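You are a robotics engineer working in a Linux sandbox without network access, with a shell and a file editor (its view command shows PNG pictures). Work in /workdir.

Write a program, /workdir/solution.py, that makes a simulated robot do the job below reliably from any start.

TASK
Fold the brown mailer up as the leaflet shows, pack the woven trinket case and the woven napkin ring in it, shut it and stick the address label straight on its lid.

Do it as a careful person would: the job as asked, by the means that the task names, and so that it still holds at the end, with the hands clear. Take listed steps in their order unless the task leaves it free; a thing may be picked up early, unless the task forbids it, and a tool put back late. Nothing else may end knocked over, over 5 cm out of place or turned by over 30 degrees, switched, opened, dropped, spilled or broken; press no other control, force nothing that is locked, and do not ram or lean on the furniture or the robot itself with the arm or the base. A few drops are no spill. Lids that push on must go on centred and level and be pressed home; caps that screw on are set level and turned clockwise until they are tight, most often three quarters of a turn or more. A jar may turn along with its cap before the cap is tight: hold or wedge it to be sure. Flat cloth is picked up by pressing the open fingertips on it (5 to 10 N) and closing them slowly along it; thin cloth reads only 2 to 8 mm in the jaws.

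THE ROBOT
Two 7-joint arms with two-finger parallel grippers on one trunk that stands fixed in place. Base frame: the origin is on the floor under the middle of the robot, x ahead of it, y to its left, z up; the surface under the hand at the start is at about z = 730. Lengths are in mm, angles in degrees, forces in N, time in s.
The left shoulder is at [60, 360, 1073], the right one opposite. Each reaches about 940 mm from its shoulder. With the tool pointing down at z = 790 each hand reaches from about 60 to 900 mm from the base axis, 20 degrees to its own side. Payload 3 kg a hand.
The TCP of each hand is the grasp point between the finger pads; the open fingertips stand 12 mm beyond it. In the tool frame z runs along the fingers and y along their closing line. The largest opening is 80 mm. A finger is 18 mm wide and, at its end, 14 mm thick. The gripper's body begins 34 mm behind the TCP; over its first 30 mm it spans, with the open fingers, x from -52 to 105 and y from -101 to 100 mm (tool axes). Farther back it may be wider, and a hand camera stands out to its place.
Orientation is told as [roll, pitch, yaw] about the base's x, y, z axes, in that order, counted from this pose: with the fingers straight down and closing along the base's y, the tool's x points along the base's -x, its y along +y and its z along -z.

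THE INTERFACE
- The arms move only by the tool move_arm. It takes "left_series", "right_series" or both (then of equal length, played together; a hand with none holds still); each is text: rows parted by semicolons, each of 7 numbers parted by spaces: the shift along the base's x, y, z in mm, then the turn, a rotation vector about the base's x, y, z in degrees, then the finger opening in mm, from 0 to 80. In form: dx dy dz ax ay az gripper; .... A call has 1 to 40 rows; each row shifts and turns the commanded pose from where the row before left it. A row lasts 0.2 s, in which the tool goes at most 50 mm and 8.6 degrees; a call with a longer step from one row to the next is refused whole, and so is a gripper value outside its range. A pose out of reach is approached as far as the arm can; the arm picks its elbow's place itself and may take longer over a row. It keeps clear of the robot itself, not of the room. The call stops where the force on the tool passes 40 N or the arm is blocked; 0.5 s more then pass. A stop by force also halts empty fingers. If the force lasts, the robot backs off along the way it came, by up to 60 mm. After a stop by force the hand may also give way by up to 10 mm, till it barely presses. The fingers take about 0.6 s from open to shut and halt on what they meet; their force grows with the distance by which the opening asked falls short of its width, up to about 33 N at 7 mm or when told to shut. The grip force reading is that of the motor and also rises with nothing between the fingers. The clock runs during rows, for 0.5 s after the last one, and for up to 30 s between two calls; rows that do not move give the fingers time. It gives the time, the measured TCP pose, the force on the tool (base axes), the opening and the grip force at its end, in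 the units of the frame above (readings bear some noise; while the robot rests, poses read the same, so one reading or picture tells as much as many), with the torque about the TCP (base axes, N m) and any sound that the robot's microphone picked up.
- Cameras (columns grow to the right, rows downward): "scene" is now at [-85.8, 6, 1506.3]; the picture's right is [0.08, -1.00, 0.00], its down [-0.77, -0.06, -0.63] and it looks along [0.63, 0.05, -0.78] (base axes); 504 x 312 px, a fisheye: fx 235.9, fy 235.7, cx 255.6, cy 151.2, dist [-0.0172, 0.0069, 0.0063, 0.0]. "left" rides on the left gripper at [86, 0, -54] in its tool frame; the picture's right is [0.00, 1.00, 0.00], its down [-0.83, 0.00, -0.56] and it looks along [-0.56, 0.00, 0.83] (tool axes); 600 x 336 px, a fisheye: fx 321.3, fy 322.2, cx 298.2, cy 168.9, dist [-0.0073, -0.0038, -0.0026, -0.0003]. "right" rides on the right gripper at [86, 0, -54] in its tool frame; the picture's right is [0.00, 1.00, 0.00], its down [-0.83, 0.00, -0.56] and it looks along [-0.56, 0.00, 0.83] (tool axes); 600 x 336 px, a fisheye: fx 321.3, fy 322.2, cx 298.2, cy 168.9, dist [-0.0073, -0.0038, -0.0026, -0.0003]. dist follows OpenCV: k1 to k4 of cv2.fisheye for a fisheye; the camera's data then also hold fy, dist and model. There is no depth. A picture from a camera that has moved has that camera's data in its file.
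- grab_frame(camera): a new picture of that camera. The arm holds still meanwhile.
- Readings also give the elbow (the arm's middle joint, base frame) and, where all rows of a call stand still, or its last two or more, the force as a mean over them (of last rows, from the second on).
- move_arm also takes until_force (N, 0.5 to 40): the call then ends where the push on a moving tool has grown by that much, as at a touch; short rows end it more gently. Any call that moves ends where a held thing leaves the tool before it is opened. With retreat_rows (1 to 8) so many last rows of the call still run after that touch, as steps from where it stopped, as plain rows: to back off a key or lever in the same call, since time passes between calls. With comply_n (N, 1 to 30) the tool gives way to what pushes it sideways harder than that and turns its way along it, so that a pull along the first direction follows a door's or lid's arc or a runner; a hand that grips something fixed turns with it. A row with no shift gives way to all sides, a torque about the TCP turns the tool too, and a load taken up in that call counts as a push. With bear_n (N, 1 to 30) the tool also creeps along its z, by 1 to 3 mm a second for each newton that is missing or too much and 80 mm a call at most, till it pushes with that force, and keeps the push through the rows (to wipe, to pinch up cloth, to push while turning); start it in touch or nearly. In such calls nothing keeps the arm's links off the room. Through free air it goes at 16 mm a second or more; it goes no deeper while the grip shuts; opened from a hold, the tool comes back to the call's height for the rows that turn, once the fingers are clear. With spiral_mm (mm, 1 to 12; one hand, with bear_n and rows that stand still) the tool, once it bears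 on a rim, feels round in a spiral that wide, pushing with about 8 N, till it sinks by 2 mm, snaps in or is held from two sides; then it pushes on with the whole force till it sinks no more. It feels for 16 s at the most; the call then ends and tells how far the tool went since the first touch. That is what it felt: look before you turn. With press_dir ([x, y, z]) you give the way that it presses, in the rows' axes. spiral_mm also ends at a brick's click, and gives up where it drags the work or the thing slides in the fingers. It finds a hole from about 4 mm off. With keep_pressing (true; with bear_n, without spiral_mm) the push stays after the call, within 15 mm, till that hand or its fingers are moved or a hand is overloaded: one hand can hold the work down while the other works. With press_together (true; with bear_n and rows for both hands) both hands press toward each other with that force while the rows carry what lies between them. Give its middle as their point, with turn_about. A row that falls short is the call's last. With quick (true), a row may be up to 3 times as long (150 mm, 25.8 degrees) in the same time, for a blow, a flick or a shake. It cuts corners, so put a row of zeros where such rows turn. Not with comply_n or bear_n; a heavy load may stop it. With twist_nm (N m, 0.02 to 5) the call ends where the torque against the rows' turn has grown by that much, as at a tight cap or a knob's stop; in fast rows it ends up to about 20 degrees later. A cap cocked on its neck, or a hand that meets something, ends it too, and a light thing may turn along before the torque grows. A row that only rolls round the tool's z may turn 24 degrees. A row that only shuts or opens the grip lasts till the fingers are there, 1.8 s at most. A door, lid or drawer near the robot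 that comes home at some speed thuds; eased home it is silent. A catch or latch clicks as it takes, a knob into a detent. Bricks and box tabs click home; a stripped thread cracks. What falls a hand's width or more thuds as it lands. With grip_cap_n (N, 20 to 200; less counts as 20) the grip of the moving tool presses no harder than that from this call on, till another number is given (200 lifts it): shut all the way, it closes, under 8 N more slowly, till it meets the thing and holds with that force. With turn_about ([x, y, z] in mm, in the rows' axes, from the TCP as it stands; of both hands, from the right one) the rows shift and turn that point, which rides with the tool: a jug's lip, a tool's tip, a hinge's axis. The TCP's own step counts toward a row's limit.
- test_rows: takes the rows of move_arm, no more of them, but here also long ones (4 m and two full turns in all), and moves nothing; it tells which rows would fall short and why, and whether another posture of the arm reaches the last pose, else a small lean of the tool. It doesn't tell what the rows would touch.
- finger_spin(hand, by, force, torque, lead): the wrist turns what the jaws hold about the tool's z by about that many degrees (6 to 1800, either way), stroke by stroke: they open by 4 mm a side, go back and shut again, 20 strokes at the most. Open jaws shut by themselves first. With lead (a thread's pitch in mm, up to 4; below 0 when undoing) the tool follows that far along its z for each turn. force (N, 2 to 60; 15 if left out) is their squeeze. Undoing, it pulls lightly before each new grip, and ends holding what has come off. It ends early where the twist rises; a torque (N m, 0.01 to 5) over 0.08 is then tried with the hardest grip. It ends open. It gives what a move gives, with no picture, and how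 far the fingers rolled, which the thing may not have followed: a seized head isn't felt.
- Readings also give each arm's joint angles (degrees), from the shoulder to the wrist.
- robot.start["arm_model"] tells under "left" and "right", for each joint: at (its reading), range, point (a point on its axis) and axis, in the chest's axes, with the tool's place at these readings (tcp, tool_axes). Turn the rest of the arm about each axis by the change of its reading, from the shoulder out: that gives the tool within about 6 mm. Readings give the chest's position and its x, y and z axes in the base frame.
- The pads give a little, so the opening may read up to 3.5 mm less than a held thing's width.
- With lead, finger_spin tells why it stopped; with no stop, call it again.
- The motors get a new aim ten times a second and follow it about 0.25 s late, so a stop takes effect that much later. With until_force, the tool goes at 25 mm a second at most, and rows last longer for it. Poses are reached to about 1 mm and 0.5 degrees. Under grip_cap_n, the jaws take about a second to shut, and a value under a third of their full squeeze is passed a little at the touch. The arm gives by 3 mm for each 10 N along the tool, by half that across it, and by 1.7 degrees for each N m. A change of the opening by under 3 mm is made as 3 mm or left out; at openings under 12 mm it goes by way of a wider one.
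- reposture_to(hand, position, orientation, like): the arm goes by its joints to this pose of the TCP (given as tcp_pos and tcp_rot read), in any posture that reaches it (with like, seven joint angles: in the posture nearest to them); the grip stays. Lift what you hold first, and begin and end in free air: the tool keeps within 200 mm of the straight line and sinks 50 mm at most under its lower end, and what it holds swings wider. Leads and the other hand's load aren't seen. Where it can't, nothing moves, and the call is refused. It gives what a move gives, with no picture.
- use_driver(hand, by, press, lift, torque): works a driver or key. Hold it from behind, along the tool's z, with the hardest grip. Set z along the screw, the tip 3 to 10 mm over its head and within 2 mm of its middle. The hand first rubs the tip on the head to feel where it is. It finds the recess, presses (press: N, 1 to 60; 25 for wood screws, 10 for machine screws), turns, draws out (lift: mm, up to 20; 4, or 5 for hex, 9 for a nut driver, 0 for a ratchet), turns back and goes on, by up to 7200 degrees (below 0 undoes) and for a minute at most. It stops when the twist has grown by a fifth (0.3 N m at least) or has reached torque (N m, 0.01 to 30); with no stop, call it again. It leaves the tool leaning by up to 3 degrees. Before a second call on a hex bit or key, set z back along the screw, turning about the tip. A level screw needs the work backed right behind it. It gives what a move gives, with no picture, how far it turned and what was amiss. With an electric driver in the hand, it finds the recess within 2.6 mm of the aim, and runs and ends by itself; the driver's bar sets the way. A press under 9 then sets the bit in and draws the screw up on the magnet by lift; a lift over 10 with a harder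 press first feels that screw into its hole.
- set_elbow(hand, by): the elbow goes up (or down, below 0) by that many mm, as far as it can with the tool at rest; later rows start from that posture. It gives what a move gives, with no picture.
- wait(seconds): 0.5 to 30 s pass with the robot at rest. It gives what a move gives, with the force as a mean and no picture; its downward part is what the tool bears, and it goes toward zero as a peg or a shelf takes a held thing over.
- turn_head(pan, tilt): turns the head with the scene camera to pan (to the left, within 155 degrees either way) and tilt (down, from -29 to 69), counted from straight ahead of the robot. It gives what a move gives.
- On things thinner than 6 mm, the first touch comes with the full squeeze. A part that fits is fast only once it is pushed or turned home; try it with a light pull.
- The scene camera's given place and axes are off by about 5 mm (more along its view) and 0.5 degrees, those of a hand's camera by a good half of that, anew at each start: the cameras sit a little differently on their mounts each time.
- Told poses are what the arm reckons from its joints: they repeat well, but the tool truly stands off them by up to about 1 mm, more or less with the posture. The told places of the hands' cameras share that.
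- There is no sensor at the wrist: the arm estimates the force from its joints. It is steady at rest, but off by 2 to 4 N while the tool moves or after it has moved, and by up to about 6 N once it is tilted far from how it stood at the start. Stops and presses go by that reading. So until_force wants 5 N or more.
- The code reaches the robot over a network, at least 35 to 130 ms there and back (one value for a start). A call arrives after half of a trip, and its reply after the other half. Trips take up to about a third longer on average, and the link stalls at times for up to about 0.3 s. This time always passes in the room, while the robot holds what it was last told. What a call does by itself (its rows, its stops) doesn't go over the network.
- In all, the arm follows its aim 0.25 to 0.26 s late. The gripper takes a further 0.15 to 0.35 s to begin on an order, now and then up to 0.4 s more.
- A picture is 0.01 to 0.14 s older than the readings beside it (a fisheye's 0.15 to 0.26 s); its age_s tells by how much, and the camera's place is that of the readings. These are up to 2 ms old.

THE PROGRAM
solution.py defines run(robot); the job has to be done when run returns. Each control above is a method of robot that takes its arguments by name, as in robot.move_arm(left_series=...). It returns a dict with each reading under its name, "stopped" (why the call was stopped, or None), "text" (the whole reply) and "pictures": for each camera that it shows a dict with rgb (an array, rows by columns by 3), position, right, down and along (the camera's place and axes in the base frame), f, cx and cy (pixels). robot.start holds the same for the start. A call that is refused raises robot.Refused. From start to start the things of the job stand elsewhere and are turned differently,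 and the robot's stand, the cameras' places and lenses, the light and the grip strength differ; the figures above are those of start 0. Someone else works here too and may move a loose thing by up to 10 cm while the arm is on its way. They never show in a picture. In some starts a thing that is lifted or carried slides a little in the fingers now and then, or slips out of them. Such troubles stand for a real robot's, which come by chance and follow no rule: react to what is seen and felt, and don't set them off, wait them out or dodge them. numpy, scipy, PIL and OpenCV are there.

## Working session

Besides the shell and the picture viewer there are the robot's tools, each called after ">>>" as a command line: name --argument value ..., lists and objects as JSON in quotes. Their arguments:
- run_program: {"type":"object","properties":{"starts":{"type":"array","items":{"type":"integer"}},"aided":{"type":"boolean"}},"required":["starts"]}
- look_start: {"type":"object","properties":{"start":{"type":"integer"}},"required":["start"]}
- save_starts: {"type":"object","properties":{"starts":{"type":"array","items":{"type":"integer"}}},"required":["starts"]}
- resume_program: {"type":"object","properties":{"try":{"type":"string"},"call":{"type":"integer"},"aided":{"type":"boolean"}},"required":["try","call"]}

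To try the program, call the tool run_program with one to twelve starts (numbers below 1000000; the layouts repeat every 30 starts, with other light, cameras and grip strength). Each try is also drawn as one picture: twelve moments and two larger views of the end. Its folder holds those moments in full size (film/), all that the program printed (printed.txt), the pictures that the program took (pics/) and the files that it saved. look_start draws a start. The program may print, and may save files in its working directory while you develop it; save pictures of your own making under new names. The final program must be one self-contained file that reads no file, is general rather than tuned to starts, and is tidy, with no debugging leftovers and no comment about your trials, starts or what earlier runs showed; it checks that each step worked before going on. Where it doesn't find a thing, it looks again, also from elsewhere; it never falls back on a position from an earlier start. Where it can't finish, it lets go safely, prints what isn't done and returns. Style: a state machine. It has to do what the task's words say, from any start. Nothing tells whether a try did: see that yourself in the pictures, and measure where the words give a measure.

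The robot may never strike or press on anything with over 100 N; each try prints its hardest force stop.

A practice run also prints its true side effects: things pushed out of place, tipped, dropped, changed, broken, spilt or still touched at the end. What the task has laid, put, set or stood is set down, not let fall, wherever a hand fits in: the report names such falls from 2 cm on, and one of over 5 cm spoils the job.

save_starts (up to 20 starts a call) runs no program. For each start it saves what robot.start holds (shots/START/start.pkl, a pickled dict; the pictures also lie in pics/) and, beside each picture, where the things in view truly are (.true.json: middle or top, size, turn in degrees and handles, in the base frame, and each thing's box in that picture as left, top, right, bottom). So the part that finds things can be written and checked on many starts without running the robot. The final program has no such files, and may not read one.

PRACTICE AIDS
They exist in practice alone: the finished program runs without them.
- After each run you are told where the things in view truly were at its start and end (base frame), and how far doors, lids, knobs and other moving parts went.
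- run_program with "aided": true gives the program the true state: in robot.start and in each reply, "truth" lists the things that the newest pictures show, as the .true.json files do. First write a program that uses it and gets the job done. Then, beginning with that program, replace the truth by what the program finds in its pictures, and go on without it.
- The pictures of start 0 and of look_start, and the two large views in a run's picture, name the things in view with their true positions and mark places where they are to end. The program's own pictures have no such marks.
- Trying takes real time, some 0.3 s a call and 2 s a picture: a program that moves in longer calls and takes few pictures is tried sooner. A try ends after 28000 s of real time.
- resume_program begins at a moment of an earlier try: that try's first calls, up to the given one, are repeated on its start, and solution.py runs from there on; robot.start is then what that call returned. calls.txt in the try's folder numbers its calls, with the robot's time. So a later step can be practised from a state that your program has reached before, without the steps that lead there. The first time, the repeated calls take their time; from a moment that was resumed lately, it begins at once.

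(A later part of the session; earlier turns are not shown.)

```bash
cd /workdir/fin; cat p3.py p4.py
```

```text
# ---------------------------------------------------------------- moving

TIP = 12.3                  # the fingertips lie this far beyond the TCP
LOW_EDGE = vec(-9, 0, TIP)  # the fingertips' edge on the side away from the camera
TOOL_DOWN = np.diag([-1.0, 1.0, -1.0])
HIGH = 240.0                # the TCP passes over everything at this height
UPPER_ARM, FOREARM = 2, 4   # the joints that roll them

Pose = namedtuple("Pose", "at axes gap", defaults=(None, None, None))   # None keeps what was
Leg = namedtuple("Leg", "poses step turn", defaults=(45, 8))            # mm and degrees a row


def upright(camera=0, lean=0, toward=0):
    """Tool axes with the fingers down; camera and toward (of the lean) are angles from u."""
    x = vec(cos(camera), sin(camera), 0)
    return rot((-sin(toward), cos(toward), 0), lean) @ np.column_stack([x, np.cross(x, W), -W])


def pose(point, axes, gap=None, part=(0, 0, TIP)):
    """The pose that brings a part of the hand (in tool axes) to a point."""
    return Pose(vec(*point) - axes @ vec(*part), axes, gap)


def shifted(start, *shift):
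    return start._replace(at=start.at + shift)


def sided(side, right):
    """A pose of the right hand as it is, or its mirror image for the left hand."""
    flip = vec(side, 1, 1)
    return Pose(None if right.at is None else right.at * flip,
                None if right.axes is None else right.axes * flip[:, None] * (1, side, 1),
                right.gap)


def placed(frame, local):
    """A pose within a frame, told in the base frame."""
    return Pose(None if local.at is None else frame.to_base(local.at),
                None if local.axes is None else frame.axes @ local.axes, local.gap)


def gaps_early(poses):
    """The fingers follow late, so each pose asks for the next one's opening."""
    return [this._replace(gap=after.gap) for this, after in zip(poses, poses[1:] + poses[-1:])]


def dwell(seconds, gap=None):
    return Leg([Pose(gap=gap)] * round(seconds / 0.2))


def turn_between(axes, other):
    return Rotation.from_matrix(other @ axes.T).as_rotvec(degrees=True)


def in_rows(start, leg):
    """The poses of a leg, filled in so that no step from one to the next is too long."""
    rows = []
    for goal in leg.poses:
        goal = Pose(*(old if new is None else new for old, new in zip(start, goal)))
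        shift, turn = goal.at - start.at, turn_between(start.axes, goal.axes)
        steps = max(np.linalg.norm(shift) / leg.step, np.linalg.norm(turn) / leg.turn)
        count = max(1, math.ceil(steps - 1e-6))
        for share in np.arange(1, count + 1) / count:
            turned = Rotation.from_rotvec(turn * share, degrees=True).as_matrix()
            rows.append(Pose(start.at + shift * share, turned @ start.axes, goal.gap))
        start = goal
    return rows


def as_text(start, rows):
    steps = [(*(row.at - before.at), *turn_between(before.axes, row.axes), row.gap)
             for before, row in zip([start] + rows, rows)]
    return "; ".join(" ".join(f"{value:.3f}" for value in step) for step in steps)


def solve_joints(model, goal, seed, kept):
    """Joint angles for a pose in the chest's frame, and their room to the joints' ends.

    They are sought from seed on; the joint with the index kept stays near its angle there.
    """
    low, high = np.transpose(model["range"])

    def miss(angles):
        at, axes = vec(*model["tcp"]), np.transpose(model["tool_axes"])
        for i in reversed(range(7)):
            turn = rot(model["axis"][i], angles[i] - model["at"][i])
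            at, axes = turn @ (at - model["point"][i]) + model["point"][i], turn @ axes
        cramp = 4 * np.exp(-np.minimum(angles - low, high - angles) / 12)
        return [*(at - goal.at), *5 * turn_between(axes, goal.axes),
                (angles[kept] - seed[kept]) / 20, *cramp]

    found = optimize.least_squares(miss, np.clip(seed, low + 1, high - 1), bounds=(low, high),
                                   ftol=1e-3, max_nfev=80)
    room = np.minimum(found.x - low, high - found.x).min()
    return found.x, room - np.linalg.norm(found.fun[:6])


class Arms:
    """Moves the hands through poses that are told in self.frame."""

    def __init__(self, robot):
        self.robot = robot
        self.readings = dict(robot.start)
        self.frame = ROOM
        self.clicks = 0
        self.aim = {side: Pose(gap=80) for side in HAND}
        self.resync(*HAND)

    def call(self, control, **arguments):
        try:
            reply = getattr(self.robot, control)(**arguments)
        except self.robot.Refused as refusal:
            raise Trouble(f"{control} was refused: {refusal}") from refusal
        self.readings.update(reply)
        self.clicks += len(re.findall("heard:.*click", reply["text"]))
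        return reply

    def reading(self, side, name):
        return np.array(self.readings[f"{HAND[side]}_{name}"], float)

    def gap(self, side):
        return float(self.reading(side, "finger_gap"))

    def measured(self, side):
        turn = Rotation.from_euler("xyz", self.reading(side, "tcp_rot"), degrees=True)
        return Pose(self.reading(side, "tcp_pos"), turn.as_matrix() @ TOOL_DOWN, self.gap(side))

    def resync(self, *sides):
        """Take the measured poses for the commanded ones."""
        for side in sides:
            self.aim[side] = self.measured(side)._replace(gap=self.aim[side].gap)

    def aimed(self, side):
        at, axes, gap = self.aim[side]
        return Pose(self.frame.to_local(at), self.frame.axes.T @ axes, gap)

    def point(self, side, part=(0, 0, TIP)):
        """Where a part of the hand is measured to be."""
        at, axes, _ = self.measured(side)
        return self.frame.to_local(at + axes @ part)

    def _rows(self, side, leg):
        poses = [placed(self.frame, local) for local in leg.poses]
        return in_rows(self.aim[side], leg._replace(poses=poses))

    def move(self, legs, **options):
        """Play a leg for each side given, together. Tells whether a touch ended it."""
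        paths = {side: self._rows(side, leg) for side, leg in legs.items()}
        while any(paths.values()):
            count = min(40, max(map(len, paths.values())))
            series = {}
            for side, path in paths.items():
                path += [(path or [self.aim[side]])[-1]] * (count - len(path))
                series[f"{HAND[side]}_series"] = as_text(self.aim[side], path[:count])
                self.aim[side] = path[count - 1]
            reply = self.call("move_arm", **series, **options)
            stopped = reply["stopped"] or ""
            missed = re.search(r"out of reach.*short by ([\d.]+) mm and ([\d.]+)", reply["text"])
            if stopped or missed:
                self.resync(*paths)
            if "as was asked" in stopped or ("until_force" in options and "force" in stopped):
                return True
            if "left the tool" in stopped:
                count = int(re.search(r"stopped in row (\d+)", reply["text"]).group(1)) - 1
            elif stopped or (missed and max(map(float, missed.groups())) > 4):
                raise Trouble(stopped or missed.group(0))
            paths = {side: in_rows(self.aim[side], Leg(path[count:], 49, 8.5))
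                     for side, path in paths.items()}
        return False

    def go(self, side, *poses, step=45, **options):
        return self.move({side: Leg(poses, step)}, **options)

    def shift(self, side, *shift, step=45):
        self.go(side, shifted(self.aimed(side), *shift), step=step)

    def play(self, side, legs, **options):
        """Play the legs of a motion that is written for the right hand."""
        for leg in legs:
            poses = [sided(side, right) for right in leg.poses]
            self.move({side: leg._replace(poses=poses)}, **options)

    def feel_down(self, side, height, step=4):
        """Lower the fingertips toward a height. Gives theirs if they touch on the way."""
        goal = shifted(self.aimed(side), 0, 0, height - self.point(side)[2])
        return self.point(side)[2] if self.go(side, goal, step=step, until_force=7) else None

    def skim(self, legs):
        """Play legs just over the table, minding the fingertips' height as they go.

        Ends early where a finger rides up on something. Gives the index of the last poses.
        """
        lifts, count = dict.fromkeys(legs, 0.0), len(legs[1].poses)
        for first in range(0, count, 2):
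            parts = {side: leg.poses[first:first + 2] for side, leg in legs.items()}
            touched = self.move({side: Leg([shifted(each, 0, 0, lifts[side]) for each in part], 12)
                                 for side, part in parts.items()}, until_force=15)
            heights = {side: self.point(side, LOW_EDGE)[2] for side in legs}
            print("   skim", vec(*heights.values()), vec(*lifts.values()), touched)  # DEV
            if touched and min(heights.values()) > 0.9:
                raise Trouble("a hand met something")
            if first > 2 and max(heights.values()) > CARD - 0.2:
                break
            for side, part in parts.items():
                lifts[side] += 0.6 * ((part[-1].at + part[-1].axes @ LOW_EDGE)[2] - heights[side])
        return min(first + 1, count - 1)

    def bear(self, side, force, seconds, gap=None, **options):
        """Press along the fingers. Leave the press by let_up."""
        self.move({side: dwell(seconds, gap)}, bear_n=force, **options)
        self.resync(side)

    def let_up(self, side, *shift):
        self.shift(side, *shift, step=8)
        self.resync(side)

    def reaches(self, side, legs):
        """Whether the arm could play a motion from where it stands."""
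        rows = self._rows(side, Leg([sided(side, right) for leg in legs for right in leg.poses]))
        rows = rows[::-math.ceil(len(rows) / 40)][::-1]
        reply = self.call("test_rows", **{f"{HAND[side]}_series": as_text(self.aim[side], rows)})
        return "fall short" not in reply["text"]

    def route(self, side, goal, height=HIGH):
        """Poses up to a height, across and down. The wrist turns by way of its middle."""
        start = self.aimed(side)
        height = max(height, goal.at[2])
        first = vec(*start.at[:2], max(height, start.at[2]))
        last = vec(*goal.at[:2], height)
        middle = self.frame.axes.T @ ROOM.axes @ sided(side, Pose(axes=upright())).axes
        turns = [turn_between(middle, axes) for axes in (start.axes, goal.axes)]
        across = [Pose(first + (last - first) * share,
                       Rotation.from_rotvec(turns[0] + (turns[1] - turns[0]) * share,
                                            degrees=True).as_matrix() @ middle, goal.gap)
                  for share in (0.5, 1)]
        return [Pose(first), *across, goal]

    def travel(self, goals, height=HIGH, twist=10):
        """Take hands to their goals; two that move together swing apart on the way."""
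        routes = {side: self.route(side, goal, height) for side, goal in goals.items()}
        bow = 0 if len(routes) < 2 else (420 - routes[1][1].at[0] + routes[-1][1].at[0]) / 2
        if bow > 60:
            self.move({side: Leg([route.pop(0), shifted(route.pop(0), side * bow, 0, 0)])
                       for side, route in routes.items()})
        self.move({side: Leg(route) for side, route in routes.items()})
        for side in goals:
            self.untwist(side, twist)

    def joints_for(self, side, local, seed, kept=UPPER_ARM):
        at, axes, _ = placed(self.frame, local)
        chest = np.array(self.readings["chest axes"])
        goal = Pose(chest @ (at - self.readings["chest position"]), chest @ axes)
        return solve_joints(self.robot.start["arm_model"][HAND[side]], goal, seed, kept)

    def reposture(self, side, local, angles):
        at, axes, _ = placed(self.frame, local)
        turn = Rotation.from_matrix(axes @ TOOL_DOWN).as_euler("xyz", degrees=True)
        reply = self.call("reposture_to", hand=HAND[side], position=at.tolist(),
                          orientation=turn.tolist(), like=angles.tolist())
        self.aim[side] = Pose(at, axes, self.aim[side].gap)
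        if reply["stopped"]:
            self.resync(side)

    def untwist(self, side, twist, stride=50):
        """Undo what the joints have drifted; twist swings the elbow outward.

        The hand strays on the way, the less the shorter the joints' strides are.
        """
        now, here = self.reading(side, "joint angles"), self.aimed(side)
        seed = vec(now[0] + now[2] - twist, 15, twist, 135, 0, 40, now[4] + now[6])
        goal, room = self.joints_for(side, here, seed)
        steps = math.ceil((abs(goal - now).max() - 12) / stride) if room > 0 else 0
        with contextlib.suppress(Trouble):
            for angles in np.linspace(now, goal, steps + 1)[1:]:
                self.reposture(side, here, angles)

    def limber(self, side, legs):
        """In free air, swing the elbow to where the arm can play a motion."""
        for twist in (0, -20, 20, -35, 0):
            self.untwist(side, twist)
            if self.reaches(side, legs):
                break

    def make_way(self, side, legs):
        """Roll the wrist that bulges more toward the other outward, till a motion fits in."""
        for _ in range(10):
            if self.reaches(side, legs):
                break
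            arm = max(HAND, key=lambda each: self.reading(each, "joint angles")[FOREARM])
            seed, here = self.reading(arm, "joint angles") + (0, 0, 0, 0, -10, 0, 10), self.aimed(arm)
            self.reposture(arm, here, self.joints_for(arm, here, seed, FOREARM)[0])

    def rest(self, *sides):
        """Take hands out of the way."""
        frame, self.frame = self.frame, ROOM
        try:
            self.travel({side: sided(side, Pose(vec(440, 520, 290), upright(), 80))
                         for side in sides})
        finally:
            self.frame = frame

# ---------------------------------------------------------------- motions
# Written for the right hand in the mailer's frame; the left hand plays their mirror images.

LIFT_U = 68.0               # where along its length the front wall is lifted
LIFT_REACH = 160.4          # from the back hinge to the front edge
PIN_AXES = upright(72, 26, 50)
TUCK_HINGE = vec(10, LID_V, 158)
WING_AXES = rot(W, 3) @ upright(0, 58)
LABEL_SPOT = vec(25, 3.7)
ASIDE = pose((260, 20, 190), upright(0, 15))
OVER_TRAY = Pose(vec(0, -20, 240), upright(-90), 80)
OVER_PARCEL = Pose(vec(0, -30, 200), upright(-90), 80)
OVER_LABEL = Pose(vec(60, 0, 215), upright(), 40)
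OVER_FLAP = pose((200, -10, 180), upright(0, -8), 80)

# Pointing away from the robot takes a posture with the wrist turned over.
PEELING_POSTURES = vec(-15, 15, 25, 150, -130, 45, 55), vec(-100, 75, 55, 148, -140, 12, -45)
LAYING_POSTURE = vec(15, 45, 40, 118, -110, 58, 42)


def nook_pose(frame, corner, stance, slack, height):
    """Shut fingertips in an inner corner of the blank, told in the room's frame.

    stance is the camera's way and a lean away from it; leaning, only one edge comes down.
    """
    camera, lean = stance
    half_width = 3 if lean else 9
    turned = frame.axes.T @ ROOM.axes @ upright(camera)
    half_size = half_width * abs(turned[:, 0]) + 14 * abs(turned[:, 1])
    point = frame.to_base(vec(*corner, 0) * (NOOK + half_size + slack) + height * W)
    low_edge = ROOM.to_local(point) - half_width * upright(camera)[:, 0]
    return pose(low_edge, upright(camera, -lean, camera), 0, LOW_EDGE)


def pin_pose(height):
    """A corner of the shut fingertips over the back wall, to pin it to the table."""
    return pose((40, 101, CARD + height), PIN_AXES, 0, (9, 0, TIP))


def raised(angle):
    return vec(0, -cos(angle), sin(angle))


def lift_pose(angle, reach, roll):
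    """The near finger against the front edge while the floor swings about the back hinge."""
    axes = upright(0, np.interp(angle, (20, 75), (-8, 8)))
    edge = BACK_HINGE + LIFT_U * U + reach * raised(angle)
    return pose(edge, rot(U, roll) @ axes, 80, vec(0, 40, TIP) + 0.78 * roll * axes[2])


def swing_pose(angle, roll, depth=27, gap=0):
    """The front wall in the jaws, with the floor at an angle and the wall at roll from plumb."""
    hinge = BACK_HINGE + LIFT_U * U + 103 * raised(angle)
    return pose(hinge + depth * raised(90 - roll), rot(U, roll) @ upright(0, 10), gap)


def stand_floor_up(roll):
    angles = (0, 2, 4, 6, 9, 12, 16, 20, *range(25, 76, 5))
    return [Leg([lift_pose(angle, 158 if angle <= 30 else 159, roll) for angle in angles]),
            Leg([swing_pose(90, 0, gap=80)], 10, 5),
            Leg([Pose(gap=0)])]


def crease_walls(bend):
    """Bend the back crease well over, then lower the floor with the front wall kept plumb."""
    return [Leg([swing_pose(angle, 90 - angle, 26) for angle in np.linspace(95, bend, 11)]),
            dwell(6),
            Leg([*(swing_pose(angle, 90 - angle) for angle in np.linspace(bend - 3, 95, 10)),
                 swing_pose(90, 0, 29), swing_pose(82, 8, 30), swing_pose(77, 13),
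                 *(swing_pose(angle, angle / 5.5, 25.5) for angle in range(70, 4, -5))])]


def hold_pose(u, w, gap=None, tip=4):
    """The jaws astride the front wall, which they tip outward to make way for the ears."""
    roll = rot(U, tip)
    return Pose(FRONT_HINGE + roll @ (u, 0, w - 1.4), roll @ upright(0, 10), gap)


def take_front_wall(depth, gap, tip):
    return [Leg([hold_pose(130, 120, gap, tip), hold_pose(80, 95, gap, tip)]),
            Leg([hold_pose(70, depth, gap, tip)], 20),
            Leg([Pose(gap=0)])]


def fold_back_ear():
    """Sweep the ear in with the far finger, then push it well past square and hold it."""
    def sweep(angle, radius=33):
        axes = upright(np.interp(angle, (0, 50, 100), (0, -28, -45)), 36,
                       np.interp(angle, (25, 100), (0, -20)))
        point = (90 + radius * cos(angle), 57.7 - radius * sin(angle), 27)
        return pose(point, axes, 36, (0, -25, TIP))

    def poke(u, v, w=27):
        return pose((u, v, w), upright(-80, 12, -50), 0)

    start = shifted(sweep(-30, 42), 0, 12, 0)
    return [Leg([shifted(start, 60, 0, 90), shifted(start, 45, 0, 10)]),
            Leg([start, sweep(-15, 36), *map(sweep, range(0, 91, 15)), sweep(100)], 10),
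            Leg([sweep(70), sweep(40), shifted(sweep(40), 45, 0, 10), poke(165, 20, 32)]),
            Leg([poke(140, 20), poke(105, 18)], 12),
            Leg([poke(88, 22), poke(80, 28), poke(75, 34), poke(73, 39)], 6),
            dwell(6),
            Leg([poke(85, 24), poke(105, 18), poke(150, 18), poke(160, 0, 70)], 20)]


def fold_front_ear():
    def finger(u, v, w=26):
        return pose((u, v, w), upright(0, 20), 80, (0, -47, TIP))

    def sweep(angle):
        return finger(90 + 32 * cos(angle), -51.5 + 32 * sin(angle))

    return [Leg([finger(135, -70, 100), finger(128, -82, 70), finger(124, -82)]),
            Leg([*map(sweep, range(-40, 121, 20)), sweep(127), sweep(134)], 10),
            dwell(5),
            Leg([sweep(100), sweep(80), sweep(60), finger(135, -25, 30)], 15),
            Leg([finger(160, -25, 110)])]


def straighten_back_wall():
    """With the jaws astride the tuck flap, swing the back wall and lid past plumb."""
    def astride(angle, radius, u=50):
        point = BACK_HINGE + (u, radius * cos(angle), radius * sin(angle))
        return pose(point, rot(U, (angle - 90) * 0.6) @ upright(), 76)

    return [Leg([astride(80, 200, 190), astride(72, 235, 150), astride(68, 235)]),
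            Leg([astride(68, 174)], 25),
            Leg([astride(angle, 174) for angle in (80, 90, 98, 105)]),
            Leg([astride(85, 174), astride(82, 235), astride(82, 235, 190)])]


def wedge_pose(u, w):
    """The upper edge of the shut fingertips, in line with the side flap."""
    return pose((u, -15, w), upright(0, 25), 0, LOW_EDGE)


def raise_flap():
    arc = ((10, 104), (20, 100), (35, 97), (50, 95), (65, 95), (78, 95), (86, 95))
    return [Leg([wedge_pose(SIDE_HINGE + r * cos(a), 1.4 + r * sin(a)) for a, r in arc], 10),
            Leg([wedge_pose(170, 105), wedge_pose(220, 120)])]


def roll_flap_over():
    """Stand the outer wall up and roll the inner wall over the ears, with the inner finger."""
    def finger(u, w, gap=50):
        return pose((u, -10, w), upright(-90), gap, (0, gap / 2, TIP))

    return [Leg([finger(235, 110), finger(230, 50), finger(205, 50)]),
            Leg([finger(180, 55), finger(160, 70), finger(138, 86), finger(115, 95)], 10),
            Leg([finger(95, 98), finger(75, 92)], 8),
            Leg([finger(60, 80, 70), finger(52, 64, 70)], 8),
            Leg([finger(49, 50, 70), finger(50, 35, 66)], 5),
            Leg([finger(56, 26, 56), finger(66, 22, 38)], 5),
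            Leg([finger(76, 20, 22)], 5)]


def clamp_pose(w, gap, u=89.9):
    """The jaws astride a double side wall."""
    return pose((u, -10, w), upright(-90), gap)


def thing_part(thing):
    """Where a gripped thing's middle is in the tool's axes, level with the fingertips."""
    return vec(0, -thing.grip, TIP)


def grip_pose(thing, point, camera=-90, gap=None):
    return pose(point, upright(camera), gap, thing_part(thing))


def approach_tray(thing, start):
    """A low way for a carried thing to the mailer's left front, and up over its wall."""
    u, v, _ = start.at
    return [Pose(vec(min(u, -250), v, start.at[2])), grip_pose(thing, (-250, -60, 40)),
            grip_pose(thing, (-190, -60, 80))]


def wing_pose(gap, u=58, v=55, w=95):
    """The far finger behind the upright lid, the near one before its wing."""
    return pose((u, v - max(gap, 6) / 2, w), WING_AXES, gap)


def fold_wing():
    def sweep(angle, radius=34):
        point = (82 + radius * cos(angle), LID_V - radius * sin(angle),
                 np.interp(angle, (30, 100), (106, 100)))
        return pose(point, WING_AXES, 40, (0, 27, TIP))

    start = sweep(-32, 40)
    return [Leg([shifted(start, 70, 0, 60)._replace(axes=upright(0, 30)),
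                 shifted(start, 50, 0, 10), start]),
            Leg([*map(sweep, range(-15, 106, 15)), sweep(118)], 10),
            Leg([wing_pose(0)] * 5)]


def leave_wing():
    return [Leg([wing_pose(15, v=58), wing_pose(25, v=62), wing_pose(32, v=62),
                 wing_pose(32, 62, 60), wing_pose(32, 75, 60, 99), wing_pose(32, 110, 60, 105),
                 wing_pose(32, 150, 60, 135)], 15)]


def square_wing():
    """Pull a wing that was long held shut back to square."""
    def hook(u, v, w=108):
        return pose((u, v, w), upright(-45, 45, -45), 50, (0, 25, TIP))

    return [Leg([hook(125, -21, 130), hook(85, -18)]),
            Leg([hook(62, -12), hook(57, 3.5), hook(58, 13.5)], 12),
            Leg([hook(69, 13.5)], 4),
            Leg([hook(67, 1.5), hook(80, -16, 115), hook(160, -26, 150)], 20)]


def lid_pose(angle, roll, gap, depth=0):
    """The far finger on the back of the lid, which is swung forward by angle."""
    point = vec(TUCK_HINGE[0], LID_V, LID_W - depth) + rot(U, angle) @ (0, 1.4, 67.7)
    return pose(point, rot(U, roll) @ upright(), gap, (0, -gap / 2, TIP))


def fold_tuck():
    """Sweep the tuck flap forward and end with it and the lid wedged between the fingers."""
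    def finger(angle, radius, roll=0, gap=44, thickness=14):
        point = TUCK_HINGE + rot(U, angle) @ (0, 1.4, radius)
        return pose(point, rot(U, roll) @ upright(), gap, (0, gap / 2 + thickness, TIP))

    start = finger(-25, 44)
    wedging = ((90, 28, 0, 44), (93, 28, -7, 44), (96, 28, -14, 44), (99, 28, -21, 44),
               (102, 27, -28, 41), (105, 27, -35, 38), (107, 27, -40, 38))
    return [Leg([pose((190, 70, 200), upright(0, 15), 44), shifted(start, 120, 0, 20),
                 shifted(start, 0, 0, 10), start]),
            Leg([finger(angle, 42) for angle in (-10, 0, 10, 20, 30, 45, 60, 75, 90)], 8),
            Leg(gaps_early([finger(*values, 0) for values in wedging])
                + [lid_pose(0, -41, 37)] * 2)]


def wedge_upright_lid():
    return [Leg([lid_pose(0, -41, 34), lid_pose(2, -37, 31), *[lid_pose(4, -33, 31)] * 3])]


def wedge_leaning_lid():
    """Come down astride a lid that has sprung half open, and fold its tuck flap in again."""
    start = lid_pose(55, 0, 80)
    closing = zip((3, 6, 9, 12, 15, 18, 18, 18), (70, 60, 52, 45, 39, 34, 31, 31))
    return [Leg([shifted(start, 0, 30, 110), shifted(start, 0, 30, 50)]),
            Leg([lid_pose(35, 0, 80), start], 4),
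            Leg([lid_pose(55, *values) for values in closing for _ in range(2)])]


def swing_lid(first, last):
    """Slowly, for the mailer slides along if the crease is hurried."""
    return [Leg([lid_pose(angle, angle - 37, 31) for angle in np.linspace(first, last, 7)], 3)]


def tuck_lid_in():
    """Bring the tuck flap inside the front wall, let it go and press the lid home."""
    opening = ((31, 31), (27, 35), (23, 38), (18, 42), (14, 46), (10, 50), (6, 54), (3, 58),
               (0, 62), (0, 62))
    return [*swing_lid(55, 68),
            Leg(gaps_early([lid_pose(68 + 0.8 * i, *values) for i, values in enumerate(opening)])),
            Leg([lid_pose(angle, 0, 62, 1) for angle in range(76, 91, 2)]),
            Leg([lid_pose(90, 0, 62, 6)], 2),
            dwell(6)]


def peel_label(roll, swing):
    """In the label's frame: take its free end by its faces and draw it up off the feeder."""
    def tips(v, w, gap=0):
        return pose((0, v, w), rot(U, roll) @ upright(0, swing), gap)

    return [Leg([tips(20, 190, 40), tips(-40, 100, 40)]),
            Leg([tips(-32, 80, 40), tips(-22, 77, 40)], 10),
            Leg([tips(-22, 77)]),
            Leg([tips(-22, 82), tips(-20, 92), tips(-14, 108)], 4),
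            Leg([tips(-5, 125), tips(0, 160)], 8)]


def label_pose(height, swing, chord=60):
    """The label's held end at a height over the lid while its far end touches down."""
    v = LABEL_SPOT[1] + 33 - math.sqrt(chord ** 2 - height ** 2)
    return pose((LABEL_SPOT[0], v, 58 + height), rot(U, 48) @ upright(0, swing), 0)


def lay_label(swing):
    bending = ((40, 60), (33, 59.8), (26, 59.5), (19, 59), (13, 58.4))
    return [Leg([shifted(label_pose(40, swing), 0, 0, 20)]),
            Leg([shifted(label_pose(42, swing), 0, 0, 2)], 8),
            Leg([label_pose(height, swing, chord) for height, chord in bending], 4)]


def release_label(swing):
    """Open only the upper finger, then draw the lower one out from under the glue."""
    held = label_pose(13, swing, 58.4)
    opening = [Pose(held.at - held.axes[:, 1] * gap / 2, gap=12) for gap in (2, 6, 10, 12, 12)]
    return [Leg(opening),
            Leg([shifted(opening[-1], 0, -6, 1), shifted(opening[-1], 0, -12, 2)], 2),
            Leg([shifted(opening[-1], 0, -30, 4)], 3),
            Leg([shifted(opening[-1], 0, -40, 30)], 30)]


def presser_pose(v, w):
    """The left hand's fingertips over the label's far end."""
    return pose((LABEL_SPOT[0], v, w), upright(90, 22, 90), 16, (9, 0, TIP))


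def dab_label():
    """For the left hand: press the label on, spot by spot, from its far end to its near one."""
    def tips(v, w):
        return pose((LABEL_SPOT[0], LABEL_SPOT[1] + v, w), upright(90), 18)

    stations = ((60, 110), (28, 68), (9, 68), (-10, 68))
    return [[tips(*before), tips(v, 68), *(tips(v, w) for w in (64, 61, 58, 56, 56, 56))]
            for before, v in zip(stations, (28, 9, -10, -29))]
```

```bash
cd /workdir; grep -v '^   fit' runs/080_start0/log.txt | cut -c1-250 | head -30; cat fin/mk; ls fin; cat fin/dev*.py 2>/dev/null | head -120
```

```text
286 pic right label[689,-242,805,-92,0] mailer[456,0,731,-89,0] back=90 front=90 LbackEar=89 LfrontEar=89 Linner=91 Lwing=92 Louter=90 Ltop=88 RbackEar=89 RfrontEar=89 Rinner=89 Rwing=95 Router=90 Rtop=90 tuck=104 feeder[732,-243,767,-92,0] leaflet[8
287 t528 probe l[-10,38,138] g32.8 F[-1,2,4] | tuck=117 !! stopped in row 3 (left hand): the held thing left the tool; the commanded pose is now the measured one  J[[12,36,24,98,6,77,-57]]
288 t529 probe l[-10,38,135] g32.8 F[-2,1,5] | lid=3 tuck=125  J[[12,36,24,100,5,74,-57]]
291 t533 probe l[-10,26,131] g30.6 F[0,4,2] | lid=6  J[[13,29,24,110,3,62,-56]]
294 t536 probe l[-10,16,126] g30.2 F[-2,3,4] | lid=14 tuck=130  J[[15,24,23,119,0,50,-52]]
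297 t539 probe l[-10,4,118] g30.2 F[-1,3,3] | lid=24  J[[18,20,22,128,-6,37,-46]]
300 t542 probe l[-10,-7,108] g30.2 F[0,1,4] | mailer[453,0,731,-90,0] lid=36 ring[445,-46,743,25,0] case[443,29,744,-166,0]  J[[26,17,15,136,-20,24,-32]]
303 t546 probe l[-10,-16,95] g30.6 F[2,0,5] | lid=49  J[[41,18,-1,139,-49,15,-3]]
== shut_lid call 303 t546 cpu1 [ 41  18  -1 139 -49  15  -3] [   5   -7    5  151   26   37 -102]
306 t551 shut_lid l[-10,-22,77] g30.6 F[-1,1,4] | lid=65  J[[55,21,-13,136,-89,16,39]]
307 t554 shut_lid l[-10,-42,76] g62.3 F[-1,-1,2] | lid=72 tuck=103  J[[21,20,21,137,-17,25,-33]]
308 t556 shut_lid l[-10,-45,59] g62.3 F[-1,0,5] | lid=89 tuck=90  J[[23,23,19,137,-20,23,-31]]
309 t557 shut_lid l[-10,-45,57] g61.9 F[-4,-3,13] |   J[[24,23,18,137,-21,22,-30]]
310 t564 shut_lid l[-10,-45,57] g61.9 F[-4,-2,13] |   J[[24,23,18,137,-21,22,-30]]
311 t565 shut_lid l[-10,-45,64] g62.3 F[0,1,-2] |   J[[22,22,20,137,-19,23,-32]]
312 t568 shut_lid l[-10,-45,134] g62.3 F[0,0,-2] |   J[[18,12,26,138,-10,32,-39]]
313 t572 shut_lid l[1,-29,186] g79.9 F[-1,1,0] |   J[[18,7,26,134,-5,40,48]]
314 t573 untwist l[0,-30,188] g79.9 F[-1,2,0] |   J[[34,6,11,134,-2,40,45]]
   brown 0.0
END t574 label[689,-242,805,-92,0] mailer[451,1,731,-90,0] back=91 front=89 LbackEar=89 LfrontEar=89 Linner=91 Lwing=91 Louter=90 Ltop=88 lid=92 RbackEar=89 RfrontEar=89 Rinner=89 Rwing=95 Router=90 Rtop=90 tuck=88 feeder[732,-243,767,-92,0] leaflet[
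#!/bin/bash
# mk [STOP] [STRICT] [RESUME]
cd /workdir/fin; cat p1.py p2.py p3.py p4.py p5.py p6.py > full.py
if [ "$1" == final ]; then grep -v "# DEV" full.py > ../solution.py; else
(cat full.py dev.py; echo "STOP='${1:-}'; STRICT=${2:-1}; RESUME='${3:+/workdir/runs/$3}'") > ../solution.py; fi
python3 -m pyflakes full.py 2>/dev/null; python3 -c "import ast;ast.parse(open('../solution.py').read())"
L
T
dev.py
ed.py
full.py
mk
p1.py
p2.py
p3.py
p4.py
p5.py
p6.py
probe1.py
probe2.py
scene.pkl
t_cal.py
t_col.py
t_edge.py
t_lab.py
t_lab2.py
t_lay.py
t_plan.py
t_post.py
t_scene.py
t_sim.py
t_sim2.py
t_sim3.py
t_sim4.py
t_thing.py
t_tw.py


# ================= development harness
import builtins, pickle, os, sys, time, traceback
_log = open('log.txt', 'w')
np.set_printoptions(precision=1, suppress=True, linewidth=250)
def print(*a): builtins.print(*a, file=_log); _log.flush()
_T = {}; _n = [0]; _last = ['']; _job = [None]
_SHT = {'brown mailer ': '', 'right ': 'R', 'left ': 'L', ' wall': '', 'wall ': '', 'lid wing': 'wing', 'tuck flap': 'tuck', ' ear': 'Ear'}
def _short(n):
    for a, c in _SHT.items(): n = n.replace(a, c)
    return n
def _FR(n):
    t = _T.get(n); return t and Frame(*t['centre'][:2], t['yaw'])
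_shown = {}
def _delta():
    out = []
    for n, t in sorted(_T.items()):
        if 'now' in t:
            if abs(t['now'] - _shown.get(n, 0)) > 2.5: _shown[n] = t['now']; out.append('%s=%.0f' % (_short(n), t['now']))
        elif 'centre' in t and 'yaw' in t:
            p = vec(*t['centre'], t['yaw'], t.get('tilt', 0))
            if n not in _shown or abs(p - _shown[n]).max() > 2.5: _shown[n] = p; out.append('%s%s' % (n.split()[-1], p.astype(int).tolist()))
    return ' '.join(out).replace(', ', ',')
_call = Arms.call
def call(self, control, **a):
    r = _call(self, control, **a); _n[0] += 1
    for t in r.get('truth') or []: _T[t['name']] = t
    extra = [l[:200] for l in r['text'].split('\n') if l and not l.startswith(('clock', 'left_', 'right_', 'chest', 'head pan', 'stops so far', 'left joints allow', 'right joints allow', 'taken', 'every'))]
    extra = ['touch' if 'as was asked' in l else l for l in extra]
    f = [x for x in traceback.extract_stack()[:-1] if x.name not in ('move', 'go', 'play', 'shift', 'travel', 'call', '<listcomp>', 'reposture')][-1]
    if control in ('move_arm', 'reposture_to'):
        ss = [s for s in HAND if HAND[s] + '_series' in a or a.get('hand') == HAND[s]]
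        d = ' '.join('%s%s g%.1f F%s' % (HAND[s][0], np.round(self.point(s)).astype(int).tolist() if self.point(s)[2] > 7 else np.round(self.point(s), 1).tolist(), self.gap(s), np.round(self.frame.axes.T @ self.reading(s, 'wrist_force')).astype(int).tolist()) for s in ss).replace(', ', ',')
        J = ' J' + str([np.round(self.reading(s, 'joint angles')).astype(int).tolist() for s in ss]).replace(', ', ',')
        print(_n[0], 't%.0f' % self.readings['clock'], f.name[:9], d, '|', _delta(), *(['!!', *extra] if extra else []), J)
    elif control == 'test_rows': print(_n[0], 'test', r['text'][:300])
    elif control == 'grab_frame':
        d = _delta()
        if d: print(_n[0], 'pic', a['camera'], d)
    return r
Arms.call = call
_fit = fit
def fit(shots, shape, guess, *a, **k):
    fr, q = _fit(shots, shape, guess, *a, **k)
    name = [n for n, s in dict(BLANK=BLANK, R1=RAISED[1], L1=RAISED[-1], TRAY=TRAY, PARCEL=PARCEL, LABEL=LABEL, STUCK=STUCK_LABEL).items() if s is shape][0]
    t = _FR('address label' if name in ('LABEL', 'STUCK') else 'brown mailer')
    print('   fit', _n[0], name, [s.camera for s in shots], 'q%.2f' % q, vec(fr.x, fr.y, fr.yaw), 'moved', guess.offset(fr), 'err', t and t.offset(fr), *([s.mount for s in shots[:2]] if k.get('calibrate') else []))
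    return fr, q
_ft = find_thing
def find_thing(shot, thing, *a, **k):
    p = _ft(shot, thing, *a, **k); t = _T.get('woven ' + thing.name)
    print('   thing', _n[0], thing.name, p, 'err', None if p is None or t is None else p - t['centre'][:2]); return p
_bs = brown_share
def brown_share(*a):
    v = _bs(*a); print('   brown', v); return v
class Halt(Exception): pass
def _wrap(name):
    f = getattr(Job, name)
    def g(self):
        if name == STOP: raise Halt()
        print('==', name, 'call', _n[0], 't%.0f' % self.arms.readings['clock'], 'cpu%.0f' % time.process_time(), *[np.round(self.arms.reading(s, 'joint angles')).astype(int) for s in HAND])
        d = {k: v for k, v in self.__dict__.items() if k != 'arms'}
        fr = lambda x: x and (x.x, x.y, x.yaw)
        t = d['table']
        st = dict(state=name, n=_n[0], aim={s: tuple(p) for s, p in self.arms.aim.items()}, frame=fr(self.arms.frame), T=_T,
                  frames={k: fr(v) for k, v in d.items() if isinstance(v, Frame)}, carried=self.carried and self.carried.name,
                  plain={k: v for k, v in d.items() if not isinstance(v, (Frame, Table, Thing)) and k not in ('packed',)},
                  table=t and (t.edge, t.left, t.leaflet, fr(t.label), {k.name: v for k, v in t.things.items()}))
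        pickle.dump(st, open('state_%d.pkl' % _n[0], 'wb'))
        try: return f(self)
        except Trouble as e:
            if STRICT and name not in ('make_room', 'pack', 'bring_to_brink', 'calibrate'): print('TROUBLE', name, e); raise Halt()
            raise
    setattr(Job, name, g)
for _s in itertools.chain(*Job.STEPS.values()): _wrap(_s)
def run(robot):
    job = Job(robot); state = 'survey'
    for t in robot.start.get('truth') or []: _T[t['name']] = t
    if RESUME:
        st = pickle.load(open(RESUME, 'rb')); state = st['state']; _n[0] = st['n']; _T.update(st['T'])
        job.arms.aim = {s: Pose(*p) for s, p in st['aim'].items()}; job.arms.frame = Frame(*st['frame'])
        job.__dict__.update(st['plain']); job.__dict__.update({k: Frame(*v) for k, v in st['frames'].items()})
        by = {t.name: t for t in THINGS}; job.carried = by.get(st['carried'])
        e, l, lf, lab, th = st['table']; job.table = Table(e, l); job.table.leaflet = lf; job.table.label = Frame(*lab); job.table.things = {by[k]: v for k, v in th.items()}
    try: job.run(state)
    except Halt:
        for c in ('scene', LEFT, RIGHT): job.arms.call('grab_frame', camera=c)
    except Exception: print(traceback.format_exc())
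    _shown.clear(); print('END t%.0f' % job.arms.readings['clock'], _delta())
```

```bash
cd /workdir; tail -32 solution.py; sed -n '/^304/,/^305/p' runs/081_start0/calls.txt 2>/dev/null | cut -c1-600 | head; tail -n +1 runs/081_start0/calls.txt | sed -n '18,22p' | cut -c1-700
```

```text
    for t in robot.start.get('truth') or []: _T[t['name']] = t
    if RESUME:
        st = pickle.load(open(RESUME, 'rb')); state = 'fold_lid'; _n[0] = st['n']; _T.update(st['T'])
        job.arms.aim = {s: Pose(*p) for s, p in st['aim'].items()}; job.arms.frame = Frame(*st['frame'])
        job.__dict__.update(st['plain']); job.__dict__.update({k: Frame(*v) for k, v in st['frames'].items()})
        by = {t.name: t for t in THINGS}; job.carried = by.get(st['carried'])
        e, l, lf, lab, th = st['table']; job.table = Table(e, l); job.table.leaflet = lf; job.table.label = Frame(*lab); job.table.things = {by[k]: v for k, v in th.items()}
    try: job.run(state)
    except Halt:
        for c in ('scene', LEFT, RIGHT): job.arms.call('grab_frame', camera=c)
    except Exception: print(traceback.format_exc())
    _shown.clear(); print('END t%.0f' % job.arms.readings['clock'], _delta())
STOP='take_label'; STRICT=0; RESUME='/workdir/runs/075_start0/state_284.pkl'
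def probe(self):
    arms=self.arms; side=-1
    k=int(os.path.basename(os.getcwd())[:3])
    old=Frame(452.2,0.8,-89.2)
    arms.aim[side]=placed(old,sided(side,fold_tuck()[-1].poses[-1]))
    arms.resync(1); arms.aim[1]=arms.aim[1]._replace(gap=50)
    self.follow_tray()
    arms.play(-1, wedge_upright_lid())
    for first, last in ((4, 13), (13, 22), (22, 32), (32, 43), (43, 55)):
        self.follow_tray()
        arms.play(-1, swing_lid(first, last))
    if k==81:
        # spoil: let the tuck flap out, press the lid down on it, leave
        arms.go(-1, lid_pose(55,0,70), step=4); arms.go(-1,*[lid_pose(a,0,70) for a in range(58,83,3)]); arms.move({-1:dwell(4)})
        arms.shift(-1,0,0,90,step=10)
        arms.travel({-1: OVER_PARCEL}); shots=self.look(LEFT); frame,q=fit(shots,PARCEL,self.mailer); brown_share(*shots,BESIDE_PARCEL,PARCEL,frame)
        return 'retake_lid'
    return 'shut_lid'
Job.fold_lid=probe
304 501.6 s move_arm
305 505.3 s move_arm
18 27.5 s wait
19 27.6 s grab_frame
20 28.6 s move_arm
21 30.3 s move_arm
22 32.0 s move_arm
```

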